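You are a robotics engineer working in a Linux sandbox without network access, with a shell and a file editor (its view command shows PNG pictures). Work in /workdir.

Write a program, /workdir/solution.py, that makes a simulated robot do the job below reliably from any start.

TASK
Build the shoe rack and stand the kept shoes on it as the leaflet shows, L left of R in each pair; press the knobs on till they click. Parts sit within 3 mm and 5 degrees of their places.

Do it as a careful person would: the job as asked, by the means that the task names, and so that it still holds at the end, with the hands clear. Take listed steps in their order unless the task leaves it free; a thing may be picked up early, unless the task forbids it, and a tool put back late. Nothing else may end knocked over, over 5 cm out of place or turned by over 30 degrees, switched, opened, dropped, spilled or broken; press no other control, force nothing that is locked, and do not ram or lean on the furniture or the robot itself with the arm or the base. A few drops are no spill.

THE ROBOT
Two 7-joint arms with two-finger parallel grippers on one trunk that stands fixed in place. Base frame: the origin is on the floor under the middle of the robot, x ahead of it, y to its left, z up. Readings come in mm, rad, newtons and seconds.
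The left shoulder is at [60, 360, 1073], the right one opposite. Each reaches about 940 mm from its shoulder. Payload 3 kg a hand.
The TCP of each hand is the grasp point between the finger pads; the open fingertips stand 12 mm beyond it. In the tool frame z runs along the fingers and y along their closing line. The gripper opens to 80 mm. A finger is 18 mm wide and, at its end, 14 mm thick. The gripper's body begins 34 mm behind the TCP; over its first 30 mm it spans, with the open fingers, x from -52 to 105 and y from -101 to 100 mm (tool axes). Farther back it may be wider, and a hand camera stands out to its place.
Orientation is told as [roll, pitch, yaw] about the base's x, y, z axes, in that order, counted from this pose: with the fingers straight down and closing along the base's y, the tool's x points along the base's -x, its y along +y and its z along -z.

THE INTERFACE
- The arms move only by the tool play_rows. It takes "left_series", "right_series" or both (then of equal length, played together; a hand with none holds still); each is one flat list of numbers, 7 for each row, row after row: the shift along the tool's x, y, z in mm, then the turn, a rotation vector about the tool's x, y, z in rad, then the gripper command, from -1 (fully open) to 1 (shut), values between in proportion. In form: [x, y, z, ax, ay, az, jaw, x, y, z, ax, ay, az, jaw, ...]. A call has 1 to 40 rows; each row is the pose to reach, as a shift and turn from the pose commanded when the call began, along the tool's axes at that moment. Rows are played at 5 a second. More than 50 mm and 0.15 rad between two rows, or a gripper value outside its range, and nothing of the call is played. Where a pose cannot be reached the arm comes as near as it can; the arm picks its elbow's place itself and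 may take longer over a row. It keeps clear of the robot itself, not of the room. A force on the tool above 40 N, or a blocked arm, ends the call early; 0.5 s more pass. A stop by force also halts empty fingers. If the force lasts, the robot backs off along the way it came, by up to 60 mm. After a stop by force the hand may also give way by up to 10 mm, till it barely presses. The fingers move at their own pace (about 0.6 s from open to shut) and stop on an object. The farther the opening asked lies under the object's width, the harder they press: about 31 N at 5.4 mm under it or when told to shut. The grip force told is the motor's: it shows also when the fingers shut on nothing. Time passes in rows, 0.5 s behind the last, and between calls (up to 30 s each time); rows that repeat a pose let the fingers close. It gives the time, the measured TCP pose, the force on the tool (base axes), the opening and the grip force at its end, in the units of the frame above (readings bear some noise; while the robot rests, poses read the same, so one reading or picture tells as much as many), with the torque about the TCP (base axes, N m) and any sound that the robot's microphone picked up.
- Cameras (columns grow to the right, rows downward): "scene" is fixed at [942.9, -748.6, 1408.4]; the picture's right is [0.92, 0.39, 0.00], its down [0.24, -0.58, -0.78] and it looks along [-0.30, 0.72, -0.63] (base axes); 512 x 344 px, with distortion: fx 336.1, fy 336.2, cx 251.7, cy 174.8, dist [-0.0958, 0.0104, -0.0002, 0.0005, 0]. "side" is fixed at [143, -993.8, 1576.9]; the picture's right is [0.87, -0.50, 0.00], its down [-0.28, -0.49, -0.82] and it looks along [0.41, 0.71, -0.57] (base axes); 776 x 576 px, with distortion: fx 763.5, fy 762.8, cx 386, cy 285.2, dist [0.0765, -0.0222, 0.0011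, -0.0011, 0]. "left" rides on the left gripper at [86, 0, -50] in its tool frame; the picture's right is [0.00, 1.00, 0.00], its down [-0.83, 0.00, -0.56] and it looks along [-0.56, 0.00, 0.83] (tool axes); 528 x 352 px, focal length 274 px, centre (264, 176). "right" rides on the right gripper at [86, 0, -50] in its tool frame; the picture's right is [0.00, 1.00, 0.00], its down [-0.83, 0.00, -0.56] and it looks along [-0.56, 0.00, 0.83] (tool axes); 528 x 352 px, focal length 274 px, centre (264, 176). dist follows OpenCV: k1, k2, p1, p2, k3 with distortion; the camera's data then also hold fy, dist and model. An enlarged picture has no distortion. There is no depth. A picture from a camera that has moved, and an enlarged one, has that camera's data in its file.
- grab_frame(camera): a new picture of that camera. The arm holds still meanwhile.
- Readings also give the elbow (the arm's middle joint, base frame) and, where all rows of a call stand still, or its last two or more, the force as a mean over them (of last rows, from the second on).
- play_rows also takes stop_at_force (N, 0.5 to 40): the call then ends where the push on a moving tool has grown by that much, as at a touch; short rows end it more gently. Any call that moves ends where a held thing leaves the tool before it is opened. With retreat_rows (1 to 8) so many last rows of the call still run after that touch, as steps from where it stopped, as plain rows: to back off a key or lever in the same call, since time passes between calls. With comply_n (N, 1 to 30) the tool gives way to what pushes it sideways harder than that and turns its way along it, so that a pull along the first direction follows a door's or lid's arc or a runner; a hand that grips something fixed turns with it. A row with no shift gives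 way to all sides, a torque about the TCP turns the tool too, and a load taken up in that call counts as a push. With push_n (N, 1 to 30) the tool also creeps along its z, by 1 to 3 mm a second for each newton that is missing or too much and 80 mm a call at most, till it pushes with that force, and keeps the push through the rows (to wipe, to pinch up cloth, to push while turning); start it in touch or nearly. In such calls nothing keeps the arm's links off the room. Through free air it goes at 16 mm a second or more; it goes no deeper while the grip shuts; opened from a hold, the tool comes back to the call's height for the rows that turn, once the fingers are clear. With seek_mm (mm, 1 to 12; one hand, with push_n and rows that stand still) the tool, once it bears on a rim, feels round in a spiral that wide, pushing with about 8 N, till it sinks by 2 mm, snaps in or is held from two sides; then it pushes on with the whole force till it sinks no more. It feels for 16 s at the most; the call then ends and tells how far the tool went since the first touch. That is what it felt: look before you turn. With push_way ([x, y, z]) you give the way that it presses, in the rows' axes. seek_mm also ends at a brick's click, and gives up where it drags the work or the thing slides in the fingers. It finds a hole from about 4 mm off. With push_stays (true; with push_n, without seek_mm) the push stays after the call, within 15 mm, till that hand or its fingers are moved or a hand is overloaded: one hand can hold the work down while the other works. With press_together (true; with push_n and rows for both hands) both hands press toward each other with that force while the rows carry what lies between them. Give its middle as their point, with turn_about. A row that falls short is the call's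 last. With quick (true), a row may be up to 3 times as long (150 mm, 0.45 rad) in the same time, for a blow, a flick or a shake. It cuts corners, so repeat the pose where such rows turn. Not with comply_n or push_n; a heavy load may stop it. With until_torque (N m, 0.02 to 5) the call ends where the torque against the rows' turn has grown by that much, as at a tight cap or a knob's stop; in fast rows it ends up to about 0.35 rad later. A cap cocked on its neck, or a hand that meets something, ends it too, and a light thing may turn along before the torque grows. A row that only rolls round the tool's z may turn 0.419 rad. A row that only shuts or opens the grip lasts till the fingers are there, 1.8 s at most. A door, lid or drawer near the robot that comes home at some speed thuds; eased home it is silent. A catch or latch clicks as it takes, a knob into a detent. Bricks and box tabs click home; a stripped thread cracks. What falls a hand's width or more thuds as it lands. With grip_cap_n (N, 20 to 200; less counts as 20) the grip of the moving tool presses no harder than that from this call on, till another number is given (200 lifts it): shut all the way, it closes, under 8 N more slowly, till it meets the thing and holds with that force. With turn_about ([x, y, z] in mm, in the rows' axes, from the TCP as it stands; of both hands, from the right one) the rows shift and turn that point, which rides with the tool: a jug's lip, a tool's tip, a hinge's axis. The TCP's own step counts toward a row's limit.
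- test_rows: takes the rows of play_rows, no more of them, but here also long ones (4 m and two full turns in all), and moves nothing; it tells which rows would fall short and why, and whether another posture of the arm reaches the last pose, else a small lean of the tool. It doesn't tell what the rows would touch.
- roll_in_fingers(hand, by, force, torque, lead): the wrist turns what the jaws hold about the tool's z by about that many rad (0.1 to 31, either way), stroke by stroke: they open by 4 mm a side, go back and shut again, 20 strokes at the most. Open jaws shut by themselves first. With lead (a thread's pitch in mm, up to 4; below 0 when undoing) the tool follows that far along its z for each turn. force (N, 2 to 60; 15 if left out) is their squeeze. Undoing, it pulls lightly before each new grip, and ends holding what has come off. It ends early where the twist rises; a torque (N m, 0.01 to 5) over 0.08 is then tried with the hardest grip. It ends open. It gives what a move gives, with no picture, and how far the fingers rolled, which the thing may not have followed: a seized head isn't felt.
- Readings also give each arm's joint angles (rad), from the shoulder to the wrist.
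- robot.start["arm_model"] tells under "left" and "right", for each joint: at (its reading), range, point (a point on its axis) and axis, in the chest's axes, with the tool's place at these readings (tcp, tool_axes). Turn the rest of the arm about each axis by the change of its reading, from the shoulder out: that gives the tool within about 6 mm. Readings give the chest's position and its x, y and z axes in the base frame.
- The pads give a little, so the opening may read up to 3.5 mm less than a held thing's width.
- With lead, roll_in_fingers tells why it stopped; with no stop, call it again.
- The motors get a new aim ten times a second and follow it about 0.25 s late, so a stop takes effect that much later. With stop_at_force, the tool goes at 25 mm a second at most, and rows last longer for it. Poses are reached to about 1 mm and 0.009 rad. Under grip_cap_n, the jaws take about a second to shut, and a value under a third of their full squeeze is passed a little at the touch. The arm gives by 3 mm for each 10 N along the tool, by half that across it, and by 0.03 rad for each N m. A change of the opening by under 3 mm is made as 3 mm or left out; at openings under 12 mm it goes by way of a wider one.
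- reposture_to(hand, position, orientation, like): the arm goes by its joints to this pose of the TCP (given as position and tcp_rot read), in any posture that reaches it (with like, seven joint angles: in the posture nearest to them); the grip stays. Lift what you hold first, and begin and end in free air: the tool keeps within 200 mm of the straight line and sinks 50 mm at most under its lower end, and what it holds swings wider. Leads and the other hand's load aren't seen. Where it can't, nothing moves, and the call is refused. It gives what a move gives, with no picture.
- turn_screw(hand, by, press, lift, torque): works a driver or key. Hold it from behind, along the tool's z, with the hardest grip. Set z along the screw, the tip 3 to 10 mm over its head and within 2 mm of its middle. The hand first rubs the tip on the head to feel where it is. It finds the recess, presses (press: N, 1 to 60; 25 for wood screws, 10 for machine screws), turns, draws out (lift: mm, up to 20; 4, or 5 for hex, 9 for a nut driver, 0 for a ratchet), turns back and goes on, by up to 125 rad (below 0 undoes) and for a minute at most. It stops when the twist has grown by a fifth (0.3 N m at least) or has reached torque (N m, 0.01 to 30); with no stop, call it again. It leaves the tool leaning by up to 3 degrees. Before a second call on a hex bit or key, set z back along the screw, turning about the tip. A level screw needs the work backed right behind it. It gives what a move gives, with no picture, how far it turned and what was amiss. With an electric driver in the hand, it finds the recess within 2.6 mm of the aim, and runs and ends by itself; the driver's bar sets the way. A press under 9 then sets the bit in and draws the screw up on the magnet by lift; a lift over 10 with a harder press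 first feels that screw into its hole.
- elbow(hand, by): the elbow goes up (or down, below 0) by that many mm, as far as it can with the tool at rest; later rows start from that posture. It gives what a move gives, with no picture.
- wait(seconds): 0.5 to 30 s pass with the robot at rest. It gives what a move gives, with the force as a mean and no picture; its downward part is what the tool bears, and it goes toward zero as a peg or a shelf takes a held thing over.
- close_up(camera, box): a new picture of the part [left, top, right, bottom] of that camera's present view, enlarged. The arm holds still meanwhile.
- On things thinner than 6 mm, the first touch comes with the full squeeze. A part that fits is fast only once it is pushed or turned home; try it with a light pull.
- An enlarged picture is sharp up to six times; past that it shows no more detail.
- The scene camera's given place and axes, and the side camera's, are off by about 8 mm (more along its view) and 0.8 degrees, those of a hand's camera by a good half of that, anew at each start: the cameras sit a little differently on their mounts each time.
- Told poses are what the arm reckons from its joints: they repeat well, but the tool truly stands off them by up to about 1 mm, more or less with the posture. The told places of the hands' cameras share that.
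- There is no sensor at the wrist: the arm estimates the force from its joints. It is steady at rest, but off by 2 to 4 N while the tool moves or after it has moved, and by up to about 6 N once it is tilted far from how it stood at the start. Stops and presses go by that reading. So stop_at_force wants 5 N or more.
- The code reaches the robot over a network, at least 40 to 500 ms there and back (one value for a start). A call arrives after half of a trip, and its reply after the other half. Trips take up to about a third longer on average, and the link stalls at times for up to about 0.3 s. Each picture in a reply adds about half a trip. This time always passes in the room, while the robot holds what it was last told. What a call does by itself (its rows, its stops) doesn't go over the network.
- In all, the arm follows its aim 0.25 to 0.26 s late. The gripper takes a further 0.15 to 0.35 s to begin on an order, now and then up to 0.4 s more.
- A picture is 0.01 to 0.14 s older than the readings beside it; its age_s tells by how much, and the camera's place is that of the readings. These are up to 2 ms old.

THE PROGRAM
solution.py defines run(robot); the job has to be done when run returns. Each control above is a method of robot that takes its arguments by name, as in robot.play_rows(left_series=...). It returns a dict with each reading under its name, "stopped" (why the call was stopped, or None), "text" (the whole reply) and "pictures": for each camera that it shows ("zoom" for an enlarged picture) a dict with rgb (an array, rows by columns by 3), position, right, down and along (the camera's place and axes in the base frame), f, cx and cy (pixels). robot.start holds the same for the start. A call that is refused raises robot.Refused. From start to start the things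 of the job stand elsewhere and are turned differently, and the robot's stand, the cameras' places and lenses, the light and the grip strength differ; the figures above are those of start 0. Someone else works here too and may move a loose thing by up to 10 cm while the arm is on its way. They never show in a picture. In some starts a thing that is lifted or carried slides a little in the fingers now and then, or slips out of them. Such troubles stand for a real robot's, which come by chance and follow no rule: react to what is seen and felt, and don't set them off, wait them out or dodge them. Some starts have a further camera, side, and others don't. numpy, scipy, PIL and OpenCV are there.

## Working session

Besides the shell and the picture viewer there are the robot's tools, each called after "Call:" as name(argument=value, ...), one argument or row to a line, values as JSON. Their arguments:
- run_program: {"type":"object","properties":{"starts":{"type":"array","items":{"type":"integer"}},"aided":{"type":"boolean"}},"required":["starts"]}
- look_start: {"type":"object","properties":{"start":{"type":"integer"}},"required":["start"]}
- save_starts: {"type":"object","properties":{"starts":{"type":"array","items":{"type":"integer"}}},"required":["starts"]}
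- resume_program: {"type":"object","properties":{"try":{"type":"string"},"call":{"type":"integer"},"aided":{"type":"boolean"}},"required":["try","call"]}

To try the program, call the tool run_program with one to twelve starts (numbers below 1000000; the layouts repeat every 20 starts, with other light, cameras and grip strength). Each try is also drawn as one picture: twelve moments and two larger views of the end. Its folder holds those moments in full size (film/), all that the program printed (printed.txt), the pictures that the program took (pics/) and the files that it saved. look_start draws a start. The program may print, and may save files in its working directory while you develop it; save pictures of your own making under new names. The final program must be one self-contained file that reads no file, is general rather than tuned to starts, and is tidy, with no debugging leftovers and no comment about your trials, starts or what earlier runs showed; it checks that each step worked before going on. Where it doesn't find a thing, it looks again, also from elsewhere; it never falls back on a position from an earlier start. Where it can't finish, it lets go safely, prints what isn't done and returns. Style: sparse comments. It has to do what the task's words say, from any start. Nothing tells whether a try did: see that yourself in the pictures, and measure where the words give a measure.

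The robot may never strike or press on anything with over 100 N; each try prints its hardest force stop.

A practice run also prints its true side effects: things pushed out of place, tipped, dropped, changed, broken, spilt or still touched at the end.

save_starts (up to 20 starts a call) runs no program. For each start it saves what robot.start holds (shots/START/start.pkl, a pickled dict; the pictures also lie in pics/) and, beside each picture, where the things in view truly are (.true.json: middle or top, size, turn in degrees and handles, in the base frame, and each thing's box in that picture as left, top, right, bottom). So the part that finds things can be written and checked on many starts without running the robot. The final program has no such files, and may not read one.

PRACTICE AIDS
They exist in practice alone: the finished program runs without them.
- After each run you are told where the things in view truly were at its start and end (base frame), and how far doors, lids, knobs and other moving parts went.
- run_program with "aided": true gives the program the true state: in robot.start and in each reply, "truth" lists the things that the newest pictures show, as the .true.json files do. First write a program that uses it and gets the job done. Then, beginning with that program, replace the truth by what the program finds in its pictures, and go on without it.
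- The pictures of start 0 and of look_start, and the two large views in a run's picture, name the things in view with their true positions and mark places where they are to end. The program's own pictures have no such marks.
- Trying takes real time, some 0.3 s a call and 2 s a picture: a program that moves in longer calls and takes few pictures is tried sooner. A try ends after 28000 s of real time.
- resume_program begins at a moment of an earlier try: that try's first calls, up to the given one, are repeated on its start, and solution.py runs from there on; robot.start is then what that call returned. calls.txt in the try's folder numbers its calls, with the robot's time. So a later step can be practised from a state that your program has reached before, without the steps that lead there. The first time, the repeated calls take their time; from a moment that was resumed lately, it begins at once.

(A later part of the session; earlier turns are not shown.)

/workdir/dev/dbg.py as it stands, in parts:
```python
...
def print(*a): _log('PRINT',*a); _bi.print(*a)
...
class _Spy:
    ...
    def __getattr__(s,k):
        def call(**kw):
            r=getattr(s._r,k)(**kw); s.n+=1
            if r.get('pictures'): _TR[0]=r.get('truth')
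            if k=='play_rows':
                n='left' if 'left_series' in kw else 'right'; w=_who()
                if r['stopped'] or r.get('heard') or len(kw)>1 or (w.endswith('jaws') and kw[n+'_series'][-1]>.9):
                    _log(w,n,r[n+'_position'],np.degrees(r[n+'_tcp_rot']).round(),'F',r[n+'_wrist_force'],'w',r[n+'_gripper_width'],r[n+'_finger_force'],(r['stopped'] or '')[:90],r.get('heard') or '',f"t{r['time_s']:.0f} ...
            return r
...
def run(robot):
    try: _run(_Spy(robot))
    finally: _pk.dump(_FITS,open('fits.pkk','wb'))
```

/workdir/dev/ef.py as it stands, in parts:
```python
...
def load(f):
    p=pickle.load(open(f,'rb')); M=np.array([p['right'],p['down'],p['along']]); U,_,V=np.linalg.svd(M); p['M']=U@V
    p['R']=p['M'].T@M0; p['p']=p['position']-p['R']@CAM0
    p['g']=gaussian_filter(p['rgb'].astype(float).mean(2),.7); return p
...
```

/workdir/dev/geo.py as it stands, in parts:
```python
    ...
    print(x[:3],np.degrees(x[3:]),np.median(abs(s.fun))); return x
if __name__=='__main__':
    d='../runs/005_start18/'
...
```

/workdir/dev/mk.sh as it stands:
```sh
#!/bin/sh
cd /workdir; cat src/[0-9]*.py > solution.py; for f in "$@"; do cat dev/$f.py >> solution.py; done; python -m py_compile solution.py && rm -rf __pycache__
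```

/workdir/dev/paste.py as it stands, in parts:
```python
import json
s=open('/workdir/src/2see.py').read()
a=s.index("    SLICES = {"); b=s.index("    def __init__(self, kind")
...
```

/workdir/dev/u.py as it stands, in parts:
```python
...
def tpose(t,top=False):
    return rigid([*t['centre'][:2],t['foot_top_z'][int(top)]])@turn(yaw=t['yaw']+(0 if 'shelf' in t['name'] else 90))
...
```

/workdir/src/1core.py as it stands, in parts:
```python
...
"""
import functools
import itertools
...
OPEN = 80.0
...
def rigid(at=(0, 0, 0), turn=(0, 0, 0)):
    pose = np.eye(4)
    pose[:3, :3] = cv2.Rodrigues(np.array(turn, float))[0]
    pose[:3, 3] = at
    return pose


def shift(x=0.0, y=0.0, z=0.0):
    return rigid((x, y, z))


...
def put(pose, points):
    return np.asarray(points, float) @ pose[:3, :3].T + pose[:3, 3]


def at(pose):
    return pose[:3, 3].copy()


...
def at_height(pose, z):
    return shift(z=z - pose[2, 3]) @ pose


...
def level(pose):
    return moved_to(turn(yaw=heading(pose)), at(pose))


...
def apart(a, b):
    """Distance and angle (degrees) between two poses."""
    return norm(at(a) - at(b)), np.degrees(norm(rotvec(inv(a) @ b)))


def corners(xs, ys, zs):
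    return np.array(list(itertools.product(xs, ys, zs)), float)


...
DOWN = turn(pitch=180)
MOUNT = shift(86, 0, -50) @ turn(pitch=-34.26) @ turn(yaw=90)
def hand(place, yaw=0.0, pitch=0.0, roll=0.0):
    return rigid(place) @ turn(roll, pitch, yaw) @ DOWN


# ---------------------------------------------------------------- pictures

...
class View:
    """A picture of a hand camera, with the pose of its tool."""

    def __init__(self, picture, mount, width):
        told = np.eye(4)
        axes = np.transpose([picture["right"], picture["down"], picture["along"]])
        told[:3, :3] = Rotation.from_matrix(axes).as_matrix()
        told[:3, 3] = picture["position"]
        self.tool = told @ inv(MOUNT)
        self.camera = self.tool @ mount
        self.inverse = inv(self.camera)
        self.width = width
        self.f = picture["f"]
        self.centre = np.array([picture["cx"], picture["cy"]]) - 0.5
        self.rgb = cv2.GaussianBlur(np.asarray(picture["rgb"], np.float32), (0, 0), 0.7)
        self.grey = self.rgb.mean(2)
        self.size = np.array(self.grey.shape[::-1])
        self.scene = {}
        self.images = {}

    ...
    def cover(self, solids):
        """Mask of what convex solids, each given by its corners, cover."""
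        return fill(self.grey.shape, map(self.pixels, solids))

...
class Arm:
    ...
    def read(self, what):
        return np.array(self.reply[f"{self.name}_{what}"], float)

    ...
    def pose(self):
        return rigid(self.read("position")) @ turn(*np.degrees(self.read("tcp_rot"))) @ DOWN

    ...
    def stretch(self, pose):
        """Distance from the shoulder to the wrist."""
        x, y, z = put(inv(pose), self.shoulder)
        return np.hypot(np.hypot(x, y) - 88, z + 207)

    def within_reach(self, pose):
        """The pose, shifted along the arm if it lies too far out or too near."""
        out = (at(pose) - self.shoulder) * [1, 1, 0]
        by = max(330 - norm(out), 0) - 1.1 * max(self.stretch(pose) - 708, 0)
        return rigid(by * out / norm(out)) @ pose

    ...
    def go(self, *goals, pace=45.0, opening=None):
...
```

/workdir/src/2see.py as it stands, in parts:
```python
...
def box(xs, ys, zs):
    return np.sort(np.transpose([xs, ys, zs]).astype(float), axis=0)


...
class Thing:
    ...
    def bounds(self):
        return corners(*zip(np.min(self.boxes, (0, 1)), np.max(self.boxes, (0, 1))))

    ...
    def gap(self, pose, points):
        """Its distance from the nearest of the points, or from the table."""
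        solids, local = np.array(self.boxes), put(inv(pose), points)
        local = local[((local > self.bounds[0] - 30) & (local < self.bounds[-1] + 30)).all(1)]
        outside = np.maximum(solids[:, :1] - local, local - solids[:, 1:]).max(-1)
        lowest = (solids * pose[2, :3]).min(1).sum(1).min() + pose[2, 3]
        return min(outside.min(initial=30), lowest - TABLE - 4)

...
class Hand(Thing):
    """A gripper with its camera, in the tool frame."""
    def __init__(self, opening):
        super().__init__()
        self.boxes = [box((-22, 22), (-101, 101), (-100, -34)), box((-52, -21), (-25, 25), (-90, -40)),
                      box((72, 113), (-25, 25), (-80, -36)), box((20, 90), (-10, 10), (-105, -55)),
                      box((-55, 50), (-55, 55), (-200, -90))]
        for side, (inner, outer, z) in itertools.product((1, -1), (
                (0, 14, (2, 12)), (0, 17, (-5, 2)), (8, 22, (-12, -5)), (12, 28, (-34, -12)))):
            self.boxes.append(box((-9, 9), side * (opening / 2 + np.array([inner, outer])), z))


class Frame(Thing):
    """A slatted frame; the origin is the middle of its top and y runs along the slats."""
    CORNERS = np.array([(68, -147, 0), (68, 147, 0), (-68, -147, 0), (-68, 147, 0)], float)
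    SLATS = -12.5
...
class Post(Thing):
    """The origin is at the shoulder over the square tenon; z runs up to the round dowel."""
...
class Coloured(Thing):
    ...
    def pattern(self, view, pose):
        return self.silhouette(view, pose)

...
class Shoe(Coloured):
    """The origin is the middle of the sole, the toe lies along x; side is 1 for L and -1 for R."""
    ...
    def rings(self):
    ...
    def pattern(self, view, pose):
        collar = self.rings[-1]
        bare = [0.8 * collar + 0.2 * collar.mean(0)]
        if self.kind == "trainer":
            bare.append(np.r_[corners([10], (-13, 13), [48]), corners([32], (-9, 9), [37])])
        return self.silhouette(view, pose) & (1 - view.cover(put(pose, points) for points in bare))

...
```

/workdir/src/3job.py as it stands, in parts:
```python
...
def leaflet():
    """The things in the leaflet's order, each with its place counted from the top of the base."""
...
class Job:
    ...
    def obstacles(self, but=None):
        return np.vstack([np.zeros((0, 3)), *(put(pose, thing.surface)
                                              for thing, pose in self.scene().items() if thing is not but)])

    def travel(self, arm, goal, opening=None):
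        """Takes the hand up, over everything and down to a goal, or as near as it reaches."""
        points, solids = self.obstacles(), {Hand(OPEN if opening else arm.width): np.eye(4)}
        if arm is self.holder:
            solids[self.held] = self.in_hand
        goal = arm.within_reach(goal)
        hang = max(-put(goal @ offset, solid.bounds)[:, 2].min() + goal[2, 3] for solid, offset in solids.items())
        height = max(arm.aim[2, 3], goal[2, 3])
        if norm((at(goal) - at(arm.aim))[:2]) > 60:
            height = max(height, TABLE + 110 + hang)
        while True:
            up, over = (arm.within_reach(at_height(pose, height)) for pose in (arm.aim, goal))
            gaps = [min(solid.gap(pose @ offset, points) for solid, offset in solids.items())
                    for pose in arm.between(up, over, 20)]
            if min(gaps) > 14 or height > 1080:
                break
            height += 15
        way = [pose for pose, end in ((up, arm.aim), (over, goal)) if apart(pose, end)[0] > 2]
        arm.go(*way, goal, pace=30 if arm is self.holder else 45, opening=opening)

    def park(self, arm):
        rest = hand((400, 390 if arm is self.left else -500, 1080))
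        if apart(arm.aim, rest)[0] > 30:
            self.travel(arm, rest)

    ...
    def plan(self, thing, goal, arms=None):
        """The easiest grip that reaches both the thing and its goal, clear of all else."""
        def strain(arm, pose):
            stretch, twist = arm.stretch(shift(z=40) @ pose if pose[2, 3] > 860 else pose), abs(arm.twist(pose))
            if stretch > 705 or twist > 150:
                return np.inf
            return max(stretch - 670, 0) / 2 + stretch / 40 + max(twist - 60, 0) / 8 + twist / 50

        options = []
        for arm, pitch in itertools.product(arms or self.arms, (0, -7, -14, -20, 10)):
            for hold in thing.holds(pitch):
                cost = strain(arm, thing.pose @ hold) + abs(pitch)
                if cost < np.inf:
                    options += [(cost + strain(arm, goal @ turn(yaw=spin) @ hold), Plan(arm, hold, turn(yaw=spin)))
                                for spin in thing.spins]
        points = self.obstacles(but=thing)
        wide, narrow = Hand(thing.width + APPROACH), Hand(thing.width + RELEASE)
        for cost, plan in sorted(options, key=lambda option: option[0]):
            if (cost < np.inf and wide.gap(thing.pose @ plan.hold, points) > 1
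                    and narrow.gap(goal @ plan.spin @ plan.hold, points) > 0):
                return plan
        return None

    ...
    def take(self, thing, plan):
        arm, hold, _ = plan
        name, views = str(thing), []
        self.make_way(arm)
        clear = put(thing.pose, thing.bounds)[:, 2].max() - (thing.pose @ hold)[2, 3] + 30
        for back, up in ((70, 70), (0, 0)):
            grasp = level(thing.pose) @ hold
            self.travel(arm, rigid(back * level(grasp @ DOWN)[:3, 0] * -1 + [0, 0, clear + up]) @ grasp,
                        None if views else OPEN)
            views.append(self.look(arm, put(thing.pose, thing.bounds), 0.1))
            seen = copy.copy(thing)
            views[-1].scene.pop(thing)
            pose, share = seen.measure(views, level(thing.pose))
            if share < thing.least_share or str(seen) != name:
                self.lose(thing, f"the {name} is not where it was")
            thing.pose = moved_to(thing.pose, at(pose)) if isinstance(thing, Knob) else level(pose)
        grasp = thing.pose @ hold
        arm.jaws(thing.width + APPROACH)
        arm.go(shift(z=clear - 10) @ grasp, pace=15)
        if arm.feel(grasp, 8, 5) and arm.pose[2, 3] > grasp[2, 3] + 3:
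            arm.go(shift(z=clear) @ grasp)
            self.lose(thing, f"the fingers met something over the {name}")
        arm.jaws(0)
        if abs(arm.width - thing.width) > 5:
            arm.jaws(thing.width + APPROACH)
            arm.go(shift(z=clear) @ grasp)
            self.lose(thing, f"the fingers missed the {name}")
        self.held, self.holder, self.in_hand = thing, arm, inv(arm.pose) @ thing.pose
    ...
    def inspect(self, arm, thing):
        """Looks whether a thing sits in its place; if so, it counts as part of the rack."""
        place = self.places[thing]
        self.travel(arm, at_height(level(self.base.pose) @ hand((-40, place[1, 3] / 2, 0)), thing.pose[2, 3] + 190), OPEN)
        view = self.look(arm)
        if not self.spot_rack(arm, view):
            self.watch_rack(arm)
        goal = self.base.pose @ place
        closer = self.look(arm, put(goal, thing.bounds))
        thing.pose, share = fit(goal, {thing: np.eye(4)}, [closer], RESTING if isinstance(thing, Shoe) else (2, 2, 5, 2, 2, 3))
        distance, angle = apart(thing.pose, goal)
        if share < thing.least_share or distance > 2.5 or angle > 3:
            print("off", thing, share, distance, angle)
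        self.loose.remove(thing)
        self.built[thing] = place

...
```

Call:
run_program(
  starts=[1,6,13,14],
  aided=true,
)

```text
start 1: the program crashed; ended at 0 s after 0 calls; force stops 0; side effects: none; picture: runs/010_start1/film.png
truly, at the start (base frame, mm): shoe rack base middle [656.0, 51.0, 757.0], turned -90.0 degrees; slatted rack shelf middle [629.0, 494.0, 751.0], turned 124.0 degrees; rack post middle [487.0, 262.0, 823.0], turned -89.0 degrees; rack post middle [562.0, 263.0, 823.0], turned -89.0 degrees; rack post middle [637.0, 265.0, 823.0], turned -89.0 degrees; rack post middle [712.0, 266.0, 823.0], turned -89.0 degrees; toddler boot middle [685.0, -346.0, 784.0], turned -86.0 degrees; toddler boot middle [523.0, -179.0, 784.0], turned -93.0 degrees; toddler strap shoe middle [523.0, -263.0, 767.0], turned -87.0 degrees; toddler strap shoe middle [685.0, -179.0, 767.0], turned -92.0 degrees; toddler trainer middle [523.0, -346.0, 774.0], turned -94.0 degrees; toddler trainer middle [685.0, -262.0, 774.0], turned -88.0 degrees; rack knob middle [499.0, 97.0, 756.0], turned 81.0 degrees; rack knob middle [491.0, 43.0, 756.0], turned 81.0 degrees; rack knob middle [483.0, -10.0, 756.0], turned 81.0 degrees; rack knob middle [475.0, -63.0, 756.0], turned 81.0 degrees
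truly, at the end (base frame, mm): shoe rack base middle [656.0, 51.0, 757.0], turned -90.0 degrees; slatted rack shelf middle [629.0, 494.0, 751.0], turned 124.0 degrees; rack post middle [487.0, 262.0, 823.0], turned -89.0 degrees; rack post middle [562.0, 263.0, 823.0], turned -89.0 degrees; rack post middle [637.0, 265.0, 823.0], turned -89.0 degrees; rack post middle [712.0, 266.0, 823.0], turned -89.0 degrees; toddler boot middle [685.0, -346.0, 784.0], turned -86.0 degrees; toddler boot middle [523.0, -179.0, 784.0], turned -93.0 degrees; toddler strap shoe middle [523.0, -263.0, 767.0], turned -87.0 degrees; toddler strap shoe middle [685.0, -179.0, 767.0], turned -92.0 degrees; toddler trainer middle [523.0, -346.0, 774.0], turned -94.0 degrees; toddler trainer middle [685.0, -262.0, 774.0], turned -88.0 degrees; rack knob middle [499.0, 97.0, 756.0], turned 81.0 degrees; rack knob middle [491.0, 43.0, 756.0], turned 81.0 degrees; rack knob middle [483.0, -10.0, 756.0], turned 81.0 degrees; rack knob middle [475.0, -63.0, 756.0], turned 81.0 degrees
Traceback (most recent call last):
  File "solution.py", line 792, in <module>
    Plan = collections.namedtuple("Plan", "arm hold spin")
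           ^^^^^^^^^^^
NameError: name 'collections' is not defined. Did you forget to import 'collections'?

start 6: the program crashed; ended at 0 s after 0 calls; force stops 0; side effects: none; picture: runs/010_start6/film.png
truly, at the start (base frame, mm): shoe rack base middle [586.0, 100.0, 757.0], turned -91.0 degrees; slatted rack shelf middle [521.0, 493.0, 751.0], turned -100.0 degrees; rack post middle [417.0, 333.0, 823.0], turned -94.0 degrees; rack post middle [492.0, 329.0, 823.0], turned -94.0 degrees; rack post middle [567.0, 324.0, 823.0], turned -94.0 degrees; rack post middle [642.0, 320.0, 823.0], turned -94.0 degrees; toddler boot middle [587.0, -299.0, 784.0], turned -88.0 degrees; toddler boot middle [430.0, -127.0, 784.0], turned -95.0 degrees; toddler strap shoe middle [427.0, -211.0, 767.0], turned -89.0 degrees; toddler strap shoe middle [592.0, -132.0, 767.0], turned -94.0 degrees; toddler trainer middle [425.0, -294.0, 774.0], turned -96.0 degrees; toddler trainer middle [589.0, -215.0, 774.0], turned -90.0 degrees; rack knob middle [430.0, 200.0, 756.0], turned 81.0 degrees; rack knob middle [422.0, 146.0, 756.0], turned 81.0 degrees; rack knob middle [414.0, 93.0, 756.0], turned 81.0 degrees; rack knob middle [405.0, 40.0, 756.0], turned 81.0 degrees
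truly, at the end (base frame, mm): shoe rack base middle [586.0, 100.0, 757.0], turned -91.0 degrees; slatted rack shelf middle [521.0, 493.0, 751.0], turned -100.0 degrees; rack post middle [417.0, 333.0, 823.0], turned -94.0 degrees; rack post middle [492.0, 329.0, 823.0], turned -94.0 degrees; rack post middle [567.0, 324.0, 823.0], turned -94.0 degrees; rack post middle [642.0, 320.0, 823.0], turned -94.0 degrees; toddler boot middle [587.0, -299.0, 784.0], turned -88.0 degrees; toddler boot middle [430.0, -127.0, 784.0], turned -95.0 degrees; toddler strap shoe middle [427.0, -211.0, 767.0], turned -89.0 degrees; toddler strap shoe middle [592.0, -132.0, 767.0], turned -94.0 degrees; toddler trainer middle [425.0, -294.0, 774.0], turned -96.0 degrees; toddler trainer middle [589.0, -215.0, 774.0], turned -90.0 degrees; rack knob middle [430.0, 200.0, 756.0], turned 81.0 degrees; rack knob middle [422.0, 146.0, 756.0], turned 81.0 degrees; rack knob middle [414.0, 93.0, 756.0], turned 81.0 degrees; rack knob middle [405.0, 40.0, 756.0], turned 81.0 degrees
Traceback (most recent call last):
  File "solution.py", line 792, in <module>
    Plan = collections.namedtuple("Plan", "arm hold spin")
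           ^^^^^^^^^^^
NameError: name 'collections' is not defined. Did you forget to import 'collections'?

start 13: the program crashed; ended at 0 s after 0 calls; force stops 0; side effects: none; picture: runs/010_start13/film.png
truly, at the start (base frame, mm): shoe rack base middle [703.0, 109.0, 757.0], turned -94.0 degrees; slatted rack shelf middle [699.0, 513.0, 751.0], turned -86.0 degrees; rack post middle [559.0, 325.0, 823.0], turned -92.0 degrees; rack post middle [634.0, 323.0, 823.0], turned -92.0 degrees; rack post middle [709.0, 320.0, 823.0], turned -92.0 degrees; rack post middle [784.0, 318.0, 823.0], turned -92.0 degrees; toddler boot middle [727.0, -303.0, 784.0], turned -85.0 degrees; toddler boot middle [563.0, -139.0, 784.0], turned -92.0 degrees; toddler strap shoe middle [564.0, -223.0, 767.0], turned -86.0 degrees; toddler strap shoe middle [725.0, -136.0, 767.0], turned -91.0 degrees; toddler trainer middle [565.0, -306.0, 774.0], turned -93.0 degrees; toddler trainer middle [726.0, -219.0, 774.0], turned -87.0 degrees; rack knob middle [523.0, 181.0, 756.0], turned 87.0 degrees; rack knob middle [520.0, 127.0, 756.0], turned 87.0 degrees; rack knob middle [518.0, 73.0, 756.0], turned 87.0 degrees; rack knob middle [515.0, 19.0, 756.0], turned 87.0 degrees
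truly, at the end (base frame, mm): shoe rack base middle [703.0, 109.0, 757.0], turned -94.0 degrees; slatted rack shelf middle [699.0, 513.0, 751.0], turned -86.0 degrees; rack post middle [559.0, 325.0, 823.0], turned -92.0 degrees; rack post middle [634.0, 323.0, 823.0], turned -92.0 degrees; rack post middle [709.0, 320.0, 823.0], turned -92.0 degrees; rack post middle [784.0, 318.0, 823.0], turned -92.0 degrees; toddler boot middle [727.0, -303.0, 784.0], turned -85.0 degrees; toddler boot middle [563.0, -139.0, 784.0], turned -92.0 degrees; toddler strap shoe middle [564.0, -223.0, 767.0], turned -86.0 degrees; toddler strap shoe middle [725.0, -136.0, 767.0], turned -91.0 degrees; toddler trainer middle [565.0, -306.0, 774.0], turned -93.0 degrees; toddler trainer middle [726.0, -219.0, 774.0], turned -87.0 degrees; rack knob middle [523.0, 181.0, 756.0], turned 87.0 degrees; rack knob middle [520.0, 127.0, 756.0], turned 87.0 degrees; rack knob middle [518.0, 73.0, 756.0], turned 87.0 degrees; rack knob middle [515.0, 19.0, 756.0], turned 87.0 degrees
Traceback (most recent call last):
  File "solution.py", line 792, in <module>
    Plan = collections.namedtuple("Plan", "arm hold spin")
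           ^^^^^^^^^^^
NameError: name 'collections' is not defined. Did you forget to import 'collections'?

start 14: the program crashed; ended at 0 s after 0 calls; force stops 0; side effects: none; picture: runs/010_start14/film.png
truly, at the start (base frame, mm): shoe rack base middle [604.0, 9.0, 757.0], turned -92.0 degrees; slatted rack shelf middle [554.0, 446.0, 751.0], turned 3.0 degrees; rack post middle [464.0, 237.0, 823.0], turned -93.0 degrees; rack post middle [539.0, 234.0, 823.0], turned -93.0 degrees; rack post middle [614.0, 230.0, 823.0], turned -93.0 degrees; rack post middle [689.0, 227.0, 823.0], turned -93.0 degrees; toddler boot middle [636.0, -401.0, 784.0], turned -84.0 degrees; toddler boot middle [468.0, -240.0, 784.0], turned -91.0 degrees; toddler strap shoe middle [471.0, -324.0, 767.0], turned -85.0 degrees; toddler strap shoe middle [630.0, -234.0, 767.0], turned -90.0 degrees; toddler trainer middle [474.0, -407.0, 774.0], turned -92.0 degrees; toddler trainer middle [633.0, -317.0, 774.0], turned -86.0 degrees; rack knob middle [444.0, 60.0, 756.0], turned 82.0 degrees; rack knob middle [436.0, 7.0, 756.0], turned 82.0 degrees; rack knob middle [429.0, -47.0, 756.0], turned 82.0 degrees; rack knob middle [422.0, -100.0, 756.0], turned 82.0 degrees
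truly, at the end (base frame, mm): shoe rack base middle [604.0, 9.0, 757.0], turned -92.0 degrees; slatted rack shelf middle [554.0, 446.0, 751.0], turned 3.0 degrees; rack post middle [464.0, 237.0, 823.0], turned -93.0 degrees; rack post middle [539.0, 234.0, 823.0], turned -93.0 degrees; rack post middle [614.0, 230.0, 823.0], turned -93.0 degrees; rack post middle [689.0, 227.0, 823.0], turned -93.0 degrees; toddler boot middle [636.0, -401.0, 784.0], turned -84.0 degrees; toddler boot middle [468.0, -240.0, 784.0], turned -91.0 degrees; toddler strap shoe middle [471.0, -324.0, 767.0], turned -85.0 degrees; toddler strap shoe middle [630.0, -234.0, 767.0], turned -90.0 degrees; toddler trainer middle [474.0, -407.0, 774.0], turned -92.0 degrees; toddler trainer middle [633.0, -317.0, 774.0], turned -86.0 degrees; rack knob middle [444.0, 60.0, 756.0], turned 82.0 degrees; rack knob middle [436.0, 7.0, 756.0], turned 82.0 degrees; rack knob middle [429.0, -47.0, 756.0], turned 82.0 degrees; rack knob middle [422.0, -100.0, 756.0], turned 82.0 degrees
Traceback (most recent call last):
  File "solution.py", line 792, in <module>
    Plan = collections.namedtuple("Plan", "arm hold spin")
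           ^^^^^^^^^^^
NameError: name 'collections' is not defined. Did you forget to import 'collections'?
```

```bash
cd /workdir && sed -i 's/^import functools/import collections\nimport copy\nimport functools/' src/1core.py && cat > dev/fake.py <<'E'
"""offline stand-in: crude renderer + kinematics, only for catching logic errors"""
from u import *
import time
def layout(s):
    th={}
    for c in ['scene','side','left','right']:
        for t in json.load(open(f'/workdir/shots/{s}/pics/000_{c}.true.json'))['things']: th[(t['name'],tuple(t['centre']))]=t
    W=[];n={}
    for t in th.values():
        k=t['name'].split()[-1]; n[k]=n.get(k,0)+1
        if k=='block': continue
        o={'base':Base,'shelf':Shelf,'post':Post,'knob':Knob}.get(k,lambda:Shoe(t['name'][8:],3-2*n[k]))()
        o.pose=tpose(t,k in('base','shelf'))@shift(z=16*(k=='post')); W.append(o)
    P=[o for o in W if o.kind=='post']
    if len(P)<4:
        P.sort(key=lambda o:o.pose[0,3]); o=Post(); o.pose=P[0].pose@shift(-75); W.append(o)
    return W
COL={'boot':(100,70,150),'strap shoe':(170,50,50),'trainer':(205,115,55),'knob':(65,115,75)}
def solids(o):
    wd=(190,145,100)
    if isinstance(o,Frame):
        return [(box((x-12,x+12),(-134,134),(-18,-12.5)),wd) for x in(0,29,-29,58,-58)]+[(box((-74,74),(-134,134),(-22,-13)),(40,30,20))]+[(box((74*s,84*s),(-134,134),(-22,0)),wd) for s in(1,-1)]+[(box((-84,84),(134*s,160*s),(-22,0)),wd) for s in(1,-1)]
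    return list(zip(o.boxes,[wd,(215,215,215),(180,125,75)]))
class Fake:
    class Refused(Exception): pass
    def __init__(s,st):
        s.start=pickle.load(open(f'/workdir/shots/{st}/start.pkl','rb')); s.W=layout(st); s.r={k:v for k,v in s.start.items() if k!='pictures'}; s.t=0
        s.P={n:Arm(s,n).pose for n in('left','right')}; s.w={n:79.9 for n in s.P}; s.h={}; s.calls=s.pics=0; s.hook=None
    def reply(s,**k):
        s.calls+=1
        for n,p in s.P.items():
            s.r[n+'_position']=at(p).round(1).tolist(); s.r[n+'_tcp_rot']=Rotation.from_matrix((p@DOWN)[:3,:3]).as_euler('xyz').round(3).tolist(); s.r[n+'_gripper_width']=s.w[n]
        return {**s.r,'stopped':None,'text':'','time_s':s.t,**k}
    def wait(s,seconds): return s.reply()
    def test_rows(s,**k): return s.reply()
    def play_rows(s,left_series=None,right_series=None,**k):
        n='left' if left_series else 'right'; rows=np.reshape(left_series or right_series,(-1,7)); p0=s.P[n]; last=np.eye(4); assert len(rows)<=40
        for r in rows:
            d=rigid(r[:3],r[3:6]); a=apart(last,d); assert a[0]<=50 and a[1]<8.59,a; last=d; s.P[n]=p0@d; s.t+=.2
            st=Arm(s,n).stretch(s.P[n])
            if st>720: print('  !! stretch',round(st),sys._getframe(3).f_code.co_name); break
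            w=40*(1-r[6])
            if n in s.h and w>s.w[n]:
                o=s.h.pop(n)[0]
                if s.hook: s.hook('release',o)
            if n not in s.h:
                if w<1 and s.w[n]>1:
                    for o in s.W:
                        q=put(inv(s.P[n])@o.pose,o.surface); q=q[(abs(q[:,0])<10)&(abs(q[:,1])<s.w[n]/2)&(q[:,2]>-5)&(q[:,2]<12)]
                        if len(q): s.h[n]=(o,inv(s.P[n])@o.pose); w=np.ptp(q[:,1])
                s.w[n]=w
            if n in s.h: s.h[n][0].pose=s.P[n]@s.h[n][1]
            ob=[o for o in s.W if o is not s.h.get(n,[0])[0]]
            for o in ob:
                q=put(o.pose,o.surface)
                if Hand(s.w[n]).gap(s.P[n],q)<-1 and w>1: print('  !! hand hits',o,sys._getframe(3).f_code.co_name)
        if s.hook:
            x=s.hook('move',n)
            if x: return s.reply(stopped=x)
        return s.reply(heard='snap' if 'push_n' in k else None)
    def shot(s,n,f,cx,cy):
        s.pics+=1; C=s.P[n]@MOUNT; pic=dict(position=at(C),right=C[:3,0],down=C[:3,1],along=C[:3,2],f=f,cx=cx,cy=cy,rgb=np.zeros((352,528,3),np.uint8)); v=View(pic,MOUNT,s.w[n])
        im=pic['rgb']; im[:]=(165,140,100); Z=np.full((352,528),9e3); U=np.dstack([*np.meshgrid((np.arange(528)-v.centre[0])/f,(np.arange(352)-v.centre[1])/f),np.ones((352,528))])
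        for o in s.W:
            if put(v.inverse@o.pose,o.bounds)[:,2].max()<10: continue
            if isinstance(o,Coloured):
                z=put(v.inverse@o.pose,o.bounds.mean(0))[2]-15
                if z<5: continue
                m=(v.cover([put(o.pose,o.rings[-1])])>0)&(z<Z+30); im[m]=(70,70,70)
                m=(o.pattern(v,o.pose)>0)&(z<Z+30); im[m]=COL[o.kind]; Z[m]=z; continue
            T=inv(o.pose)@C
            for b,c in solids(o):
                I=np.nonzero(v.cover([put(o.pose,corners(*(b+[[-1],[1]]).T))])); d=U[I]@T[:3,:3].T+1e-9; t=(b[:,None]-at(T))/d; a,e=t.min(0).max(1),t.max(0).min(1)
                ok=(a<e)&(a>0)&(a<Z[I]); J=(I[0][ok],I[1][ok]); Z[J]=a[ok]; im[J]=c
                if isinstance(o,Frame):
                    q=abs(abs(at(T)+d[ok]*a[ok,None])-[68,147,0]); k=((q.max(1)<7) if o.kind=='base' else norm(q,axis=1)<5.85); im[J[0][k],J[1][k]]=40
        im[v.fingers>0]=50
        return pic
    def grab_frame(s,camera):
        p=s.start['pictures'][camera]; return s.reply(pictures={camera:s.shot(camera,p['f'],p['cx'],p['cy'])})
    def close_up(s,camera,box):
        p=s.start['pictures'][camera]; k=528/(box[2]-box[0]); return s.reply(pictures={'zoom':s.shot(camera,p['f']*k,(p['cx']-box[0])*k,(p['cy']-box[1])*k)})
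Arm.calibrate=lambda self:True
def report(R,st,t0):
    B=[o for o in R.W if o.kind=='base'][0]; e=[min(apart(o.pose,B.pose@p)[0] for o in R.W if str(o)==str(t)) for t,p in leaflet()]
    print('layout',st,'errors',np.round(e,1).tolist(),R.calls,'calls',R.pics,'pics',round(time.time()-t0),'s',flush=True)
if __name__=='__main__':
    if sys.argv[1]=='dbg':
        os.makedirs('/tmp/f',exist_ok=True); os.chdir('/tmp/f'); os.system('rm -f /tmp/f/*'); V0=type('V0',(View,),{'__init__':View.__init__}); _sh=Fake.shot
        exec(compile(open('/workdir/dev/dbg.py').read(),'/workdir/dev/dbg.py','exec')); del sys.argv[1]
    for st in map(int,sys.argv[1:]):
        t0=time.time(); R=Fake(st); run(R); report(R,st,t0)
E
cd dev; export OMP_NUM_THREADS=1; python fake.py dbg 1 2>&1 | uniq | tail -20
```

```text
Traceback (most recent call last):
  File "/workdir/dev/fake.py", line 89, in <module>
    os.makedirs('/tmp/f',exist_ok=True); os.chdir('/tmp/f'); os.system('rm -f /tmp/f/*'); V0=type('V0',(View,),{'__init__':View.__init__}); _sh=Fake.shot
    ~~~~~~~~~~~^^^^^^^^^^^^^^^^^^^^^^^^
FileExistsError: [Errno 17] File exists: '/tmp/f'
```

```bash
cd /workdir/dev; sed -i "s#/tmp/f#/tmp/fk#g; s#; V0=type.*##; s#v=View(pic,MOUNT,s.w\[n\])#v=V0(pic,MOUNT,s.w[n])#; s#^class Fake:#V0=type('V0',(View,),{'__init__':View.__init__})\nclass Fake:#" fake.py; export OMP_NUM_THREADS=1; python fake.py dbg 1 2>&1 | uniq | tail -20; tail -5 /tmp/fk/log.txt
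```

```text
  !! hand hits shelf go
  !! hand hits shelf jaws
  !! hand hits shelf go
  !! hand hits shelf feel
  !! hand hits shelf go
the fingers missed the knob
  !! hand hits shelf go
  !! hand hits shelf jaws
  !! hand hits shelf go
  !! hand hits shelf feel
  !! hand hits shelf go
the fingers missed the knob
Traceback (most recent call last):
  File "/workdir/dev/fake.py", line 93, in <module>
    t0=time.time(); R=Fake(st); run(R); report(R,st,t0)
                                        ~~~~~~^^^^^^^^^
  File "/workdir/dev/fake.py", line 87, in report
    print('layout',st,'errors',np.round(e,1).tolist(),R.calls,'calls',R.pics,'pics',round(time.time()-t0),'s',flush=True)
    ~~~~~^^^^^^^^^^^^^^^^^^^^^^^^^^^^^^^^^^^^^^^^^^^^^^^^^^^^^^^^^^^^^^^^^^^^^^^^^^^^^^^^^^^^^^^^^^^^^^^^^^^^^^^^^^^^^^^^
TypeError: print() got an unexpected keyword argument 'flush'
 353 take-feel left [498.8, 97.5, 764.6] [  0.   0. -60.] F [0.0, 0.0, 0.0] w 39.5 0.2   t509
 354 take-jaws left [498.8, 97.5, 764.6] [  0.   0. -60.] F [0.0, 0.0, 0.0] w 32.3404252663896 0.2   t510
 355 PRINT   !! hand hits shelf go
 355 PRINT   !! hand hits shelf go
 355 PRINT   !! hand hits shelf go
```

```bash
cd /workdir; python - <<'E'
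s=open('src/3job.py').read()
s=s.replace('''            if (cost < np.inf and wide.gap(thing.pose @ plan.hold, points) > 1
                    and narrow.gap(goal @ plan.spin @ plan.hold, points) > 0):
                return plan''','''            if (cost < np.inf and wide.comes_down(thing.pose @ plan.hold, points, 2)
                    and narrow.comes_down(goal @ plan.spin @ plan.hold, points, 0)):
                return plan''')
s=s.replace('''            self.travel(arm, rigid(back * level(grasp @ DOWN)[:3, 0] * -1 + [0, 0, clear + up]) @ grasp,
                        None if views else OPEN)''','''            self.hover(arm, rigid([0, 0, clear + up] - back * level(grasp @ DOWN)[:3, 0]) @ grasp)''')
s=s.replace('''    def park(self''','''    def hover(self, arm, pose):
        """Takes the open hand to a pose for looking, or as much higher as it needs to be."""
        points = self.obstacles()
        while not Hand(OPEN).comes_down(arm.within_reach(pose), points, 10):
            pose = shift(z=15) @ pose
        self.travel(arm, pose, OPEN)

    def park(self''')
s=s.replace('''        arm.go(shift(z=clear - 10) @ grasp, pace=15)
''','''        self.travel(arm, shift(z=clear - 10) @ grasp)
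''')
s=s.replace('''        self.travel(arm, at_height(level(self.base.pose) @ hand((-40, place[1, 3] / 2, 0)), thing.pose[2, 3] + 190), OPEN)''','''        self.hover(arm, at_height(level(self.base.pose) @ hand((-40, place[1, 3] / 2, 0)), thing.pose[2, 3] + 170))''')
# open the fingers only once the hand is up
s=s.replace('''        arm.go(*way, goal, pace=30 if arm is self.holder else 45, opening=opening)''','''        arm.go(*way, goal, pace=30 if arm is self.holder else 45, opening=opening)''')
open('src/3job.py','w').write(s)
s=open('src/2see.py').read()
s=s.replace('''np.array([inner, outer])), z))
''','''np.array([inner, outer])), z))

    def comes_down(self, pose, points, room):
        """Whether it can come straight down to a pose and keep that far from the points."""
        return all(self.gap(shift(z=z) @ pose, points) > room + z / 30 for z in range(0, 200, 25))
''')
open('src/2see.py','w').write(s)
s=open('dev/fake.py').read()
s=s.replace("w=np.ptp(q[:,1])","w=o.width").replace(",flush=True","")
open('dev/fake.py','w').write(s)
E
cd dev;  export OMP_NUM_THREADS=1; python fake.py dbg 1 2>&1 | uniq | tail -20 & python fake.py 13 6 2>&1 | uniq | tail; wait
```

```text
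off post 0.9054054054054054 3.0657072527170266 3.645687834304293
off post 0.875 3.452334769080147 1.2342046324291198
off post 0.8636363636363636 11.770191957675298 2.8607532654347603
off shelf 0.9049429657794676 4.153877961753957 0.2845659114517202
off knob 1.0 2.7476649500045314 0.9078301682601874
off knob 1.0 2.8477781985864206 0.4751267917185913
off knob 1.0 2.9872389977605835 1.1242253481708757
off knob 1.0 4.523633272236596 1.1572962728002822
no grip takes the strap shoe R to its place
layout 1 errors [2.1, 2.1, 2.6, 5.1, 4.6, 3.5, 4.3, 7.4, 8.4, 9.7, 11.2, 12.6, 303.7, 411.4, 260.3] 352 calls 150 pics 55 s
the post is not where it was
layout 13 errors [2.4, 2.3, 3.8, 3.7, 133.5, 88.0, 427.3, 298.1, 310.3, 198.9, 214.7, 476.7, 316.1, 428.2, 273.0] 128 calls 53 pics 17 s
off post 0.9166666666666666 2.6025755018111103 2.4349780695296284
off post 0.9054054054054054 1.8816652081541034 3.004468808809898
off post 0.8636363636363636 2.9303349850512834 1.0945425040358603
off post 0.875 4.235398118845801 2.5524313808055723
off shelf 0.8821292775665399 2.74516697144746 0.378317374662179
off knob 1.0 2.8426263829151184 1.0126821586518286
no grip takes the strap shoe R to its place
layout 6 errors [2.7, 2.2, 2.4, 3.1, 3.5, 5.1, 4.2, 7.2, 7.0, 9.1, 8.6, 10.4, 304.1, 418.5, 260.3] 333 calls 138 pics 42 s
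```

```bash
cd /workdir; sed -i 's/(0, 14, (2, 12)), (0, 17, (-5, 2)), (8, 22, (-12, -5)), (12, 28, (-34, -12))/(0, 15, (2, 12)), (0, 17, (-5, 2)), (8, 20, (-9, -5)), (10, 23, (-13, -9)), (12, 28, (-34, -13))/' src/2see.py; dev/mk.sh dbg
```

```text
(no output)
```

Call:
run_program(
  starts=[1,6,13,14],
  aided=true,
)

```text
start 1: the program ran to its end; ended at 101 s after 68 calls; force stops 0; side effects: none; picture: runs/011_start1/film.png
truly, at the start (base frame, mm): shoe rack base middle [656.0, 51.0, 757.0], turned -90.0 degrees; slatted rack shelf middle [629.0, 494.0, 751.0], turned 124.0 degrees; rack post middle [487.0, 262.0, 823.0], turned -89.0 degrees; rack post middle [562.0, 263.0, 823.0], turned -89.0 degrees; rack post middle [637.0, 265.0, 823.0], turned -89.0 degrees; rack post middle [712.0, 266.0, 823.0], turned -89.0 degrees; toddler boot middle [685.0, -346.0, 784.0], turned -86.0 degrees; toddler boot middle [523.0, -179.0, 784.0], turned -93.0 degrees; toddler strap shoe middle [523.0, -263.0, 767.0], turned -87.0 degrees; toddler strap shoe middle [685.0, -179.0, 767.0], turned -92.0 degrees; toddler trainer middle [523.0, -346.0, 774.0], turned -94.0 degrees; toddler trainer middle [685.0, -262.0, 774.0], turned -88.0 degrees; rack knob middle [499.0, 97.0, 756.0], turned 81.0 degrees; rack knob middle [491.0, 43.0, 756.0], turned 81.0 degrees; rack knob middle [483.0, -10.0, 756.0], turned 81.0 degrees; rack knob middle [475.0, -63.0, 756.0], turned 81.0 degrees
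truly, at the end (base frame, mm): shoe rack base middle [656.0, 51.0, 757.0], turned -90.0 degrees; slatted rack shelf middle [629.0, 494.0, 751.0], turned 124.0 degrees; rack post middle [487.0, 262.0, 823.0], turned -89.0 degrees; rack post middle [562.0, 263.0, 823.0], turned -89.0 degrees; rack post middle [637.0, 265.0, 823.0], turned -89.0 degrees; rack post middle [712.0, 266.0, 823.0], turned -89.0 degrees; toddler boot middle [678.0, -346.0, 784.0], turned -85.0 degrees; toddler boot middle [523.0, -179.0, 784.0], turned -93.0 degrees; toddler strap shoe middle [523.0, -263.0, 767.0], turned -87.0 degrees; toddler strap shoe middle [685.0, -179.0, 767.0], turned -92.0 degrees; toddler trainer middle [523.0, -346.0, 774.0], turned -94.0 degrees; toddler trainer middle [685.0, -262.0, 774.0], turned -88.0 degrees; rack knob middle [499.0, 97.0, 756.0], turned 81.0 degrees; rack knob middle [491.0, 43.0, 756.0], turned 81.0 degrees; rack knob middle [483.0, -10.0, 756.0], turned 81.0 degrees; rack knob middle [475.0, -63.0, 756.0], turned 81.0 degrees
the fingers missed the boot L
the fingers missed the boot L
the fingers missed the boot L

start 6: the program ran to its end; ended at 121 s after 71 calls; force stops 0; side effects: none; picture: runs/011_start6/film.png
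truly, at the start (base frame, mm): shoe rack base middle [586.0, 100.0, 757.0], turned -91.0 degrees; slatted rack shelf middle [521.0, 493.0, 751.0], turned -100.0 degrees; rack post middle [417.0, 333.0, 823.0], turned -94.0 degrees; rack post middle [492.0, 329.0, 823.0], turned -94.0 degrees; rack post middle [567.0, 324.0, 823.0], turned -94.0 degrees; rack post middle [642.0, 320.0, 823.0], turned -94.0 degrees; toddler boot middle [587.0, -299.0, 784.0], turned -88.0 degrees; toddler boot middle [430.0, -127.0, 784.0], turned -95.0 degrees; toddler strap shoe middle [427.0, -211.0, 767.0], turned -89.0 degrees; toddler strap shoe middle [592.0, -132.0, 767.0], turned -94.0 degrees; toddler trainer middle [425.0, -294.0, 774.0], turned -96.0 degrees; toddler trainer middle [589.0, -215.0, 774.0], turned -90.0 degrees; rack knob middle [430.0, 200.0, 756.0], turned 81.0 degrees; rack knob middle [422.0, 146.0, 756.0], turned 81.0 degrees; rack knob middle [414.0, 93.0, 756.0], turned 81.0 degrees; rack knob middle [405.0, 40.0, 756.0], turned 81.0 degrees
truly, at the end (base frame, mm): shoe rack base middle [586.0, 100.0, 757.0], turned -91.0 degrees; slatted rack shelf middle [521.0, 493.0, 751.0], turned -100.0 degrees; rack post middle [417.0, 333.0, 823.0], turned -94.0 degrees; rack post middle [492.0, 329.0, 823.0], turned -94.0 degrees; rack post middle [567.0, 324.0, 823.0], turned -94.0 degrees; rack post middle [642.0, 320.0, 823.0], turned -94.0 degrees; toddler boot middle [580.0, -298.0, 784.0], turned -86.0 degrees; toddler boot middle [430.0, -127.0, 784.0], turned -95.0 degrees; toddler strap shoe middle [427.0, -211.0, 767.0], turned -89.0 degrees; toddler strap shoe middle [592.0, -132.0, 767.0], turned -94.0 degrees; toddler trainer middle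 [425.0, -294.0, 774.0], turned -96.0 degrees; toddler trainer middle [589.0, -215.0, 774.0], turned -90.0 degrees; rack knob middle [430.0, 200.0, 756.0], turned 81.0 degrees; rack knob middle [422.0, 146.0, 756.0], turned 81.0 degrees; rack knob middle [414.0, 93.0, 756.0], turned 81.0 degrees; rack knob middle [405.0, 40.0, 756.0], turned 81.0 degrees
the fingers missed the boot L
the fingers missed the boot L
the fingers missed the boot L

start 13: the program ran to its end; ended at 110 s after 68 calls; force stops 0; side effects: none; picture: runs/011_start13/film.png
truly, at the start (base frame, mm): shoe rack base middle [703.0, 109.0, 757.0], turned -94.0 degrees; slatted rack shelf middle [699.0, 513.0, 751.0], turned -86.0 degrees; rack post middle [559.0, 325.0, 823.0], turned -92.0 degrees; rack post middle [634.0, 323.0, 823.0], turned -92.0 degrees; rack post middle [709.0, 320.0, 823.0], turned -92.0 degrees; rack post middle [784.0, 318.0, 823.0], turned -92.0 degrees; toddler boot middle [727.0, -303.0, 784.0], turned -85.0 degrees; toddler boot middle [563.0, -139.0, 784.0], turned -92.0 degrees; toddler strap shoe middle [564.0, -223.0, 767.0], turned -86.0 degrees; toddler strap shoe middle [725.0, -136.0, 767.0], turned -91.0 degrees; toddler trainer middle [565.0, -306.0, 774.0], turned -93.0 degrees; toddler trainer middle [726.0, -219.0, 774.0], turned -87.0 degrees; rack knob middle [523.0, 181.0, 756.0], turned 87.0 degrees; rack knob middle [520.0, 127.0, 756.0], turned 87.0 degrees; rack knob middle [518.0, 73.0, 756.0], turned 87.0 degrees; rack knob middle [515.0, 19.0, 756.0], turned 87.0 degrees
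truly, at the end (base frame, mm): shoe rack base middle [703.0, 109.0, 757.0], turned -94.0 degrees; slatted rack shelf middle [699.0, 513.0, 751.0], turned -86.0 degrees; rack post middle [559.0, 325.0, 823.0], turned -92.0 degrees; rack post middle [634.0, 323.0, 823.0], turned -92.0 degrees; rack post middle [709.0, 320.0, 823.0], turned -92.0 degrees; rack post middle [784.0, 318.0, 823.0], turned -92.0 degrees; toddler boot middle [720.0, -303.0, 784.0], turned -85.0 degrees; toddler boot middle [563.0, -139.0, 784.0], turned -92.0 degrees; toddler strap shoe middle [564.0, -223.0, 767.0], turned -86.0 degrees; toddler strap shoe middle [725.0, -136.0, 767.0], turned -91.0 degrees; toddler trainer middle [565.0, -306.0, 774.0], turned -93.0 degrees; toddler trainer middle [726.0, -219.0, 774.0], turned -87.0 degrees; rack knob middle [523.0, 181.0, 756.0], turned 87.0 degrees; rack knob middle [520.0, 127.0, 756.0], turned 87.0 degrees; rack knob middle [518.0, 73.0, 756.0], turned 87.0 degrees; rack knob middle [515.0, 19.0, 756.0], turned 87.0 degrees
the fingers missed the boot L
the fingers missed the boot L
the fingers missed the boot L

start 14: the program ran to its end; ended at 106 s after 68 calls; force stops 0; side effects: none; picture: runs/011_start14/film.png
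truly, at the start (base frame, mm): shoe rack base middle [604.0, 9.0, 757.0], turned -92.0 degrees; slatted rack shelf middle [554.0, 446.0, 751.0], turned 3.0 degrees; rack post middle [464.0, 237.0, 823.0], turned -93.0 degrees; rack post middle [539.0, 234.0, 823.0], turned -93.0 degrees; rack post middle [614.0, 230.0, 823.0], turned -93.0 degrees; rack post middle [689.0, 227.0, 823.0], turned -93.0 degrees; toddler boot middle [636.0, -401.0, 784.0], turned -84.0 degrees; toddler boot middle [468.0, -240.0, 784.0], turned -91.0 degrees; toddler strap shoe middle [471.0, -324.0, 767.0], turned -85.0 degrees; toddler strap shoe middle [630.0, -234.0, 767.0], turned -90.0 degrees; toddler trainer middle [474.0, -407.0, 774.0], turned -92.0 degrees; toddler trainer middle [633.0, -317.0, 774.0], turned -86.0 degrees; rack knob middle [444.0, 60.0, 756.0], turned 82.0 degrees; rack knob middle [436.0, 7.0, 756.0], turned 82.0 degrees; rack knob middle [429.0, -47.0, 756.0], turned 82.0 degrees; rack knob middle [422.0, -100.0, 756.0], turned 82.0 degrees
truly, at the end (base frame, mm): shoe rack base middle [604.0, 9.0, 757.0], turned -92.0 degrees; slatted rack shelf middle [554.0, 446.0, 751.0], turned 3.0 degrees; rack post middle [464.0, 237.0, 823.0], turned -93.0 degrees; rack post middle [539.0, 234.0, 823.0], turned -93.0 degrees; rack post middle [614.0, 230.0, 823.0], turned -93.0 degrees; rack post middle [689.0, 227.0, 823.0], turned -93.0 degrees; toddler boot middle [632.0, -401.0, 784.0], turned -84.0 degrees; toddler boot middle [468.0, -240.0, 784.0], turned -91.0 degrees; toddler strap shoe middle [471.0, -324.0, 767.0], turned -85.0 degrees; toddler strap shoe middle [630.0, -234.0, 767.0], turned -90.0 degrees; toddler trainer middle [474.0, -407.0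, 774.0], turned -92.0 degrees; toddler trainer middle [633.0, -317.0, 774.0], turned -86.0 degrees; rack knob middle [444.0, 60.0, 756.0], turned 82.0 degrees; rack knob middle [436.0, 7.0, 756.0], turned 82.0 degrees; rack knob middle [429.0, -47.0, 756.0], turned 82.0 degrees; rack knob middle [422.0, -100.0, 756.0], turned 82.0 degrees
the fingers missed the boot L
the fingers missed the boot L
the fingers missed the boot L
```

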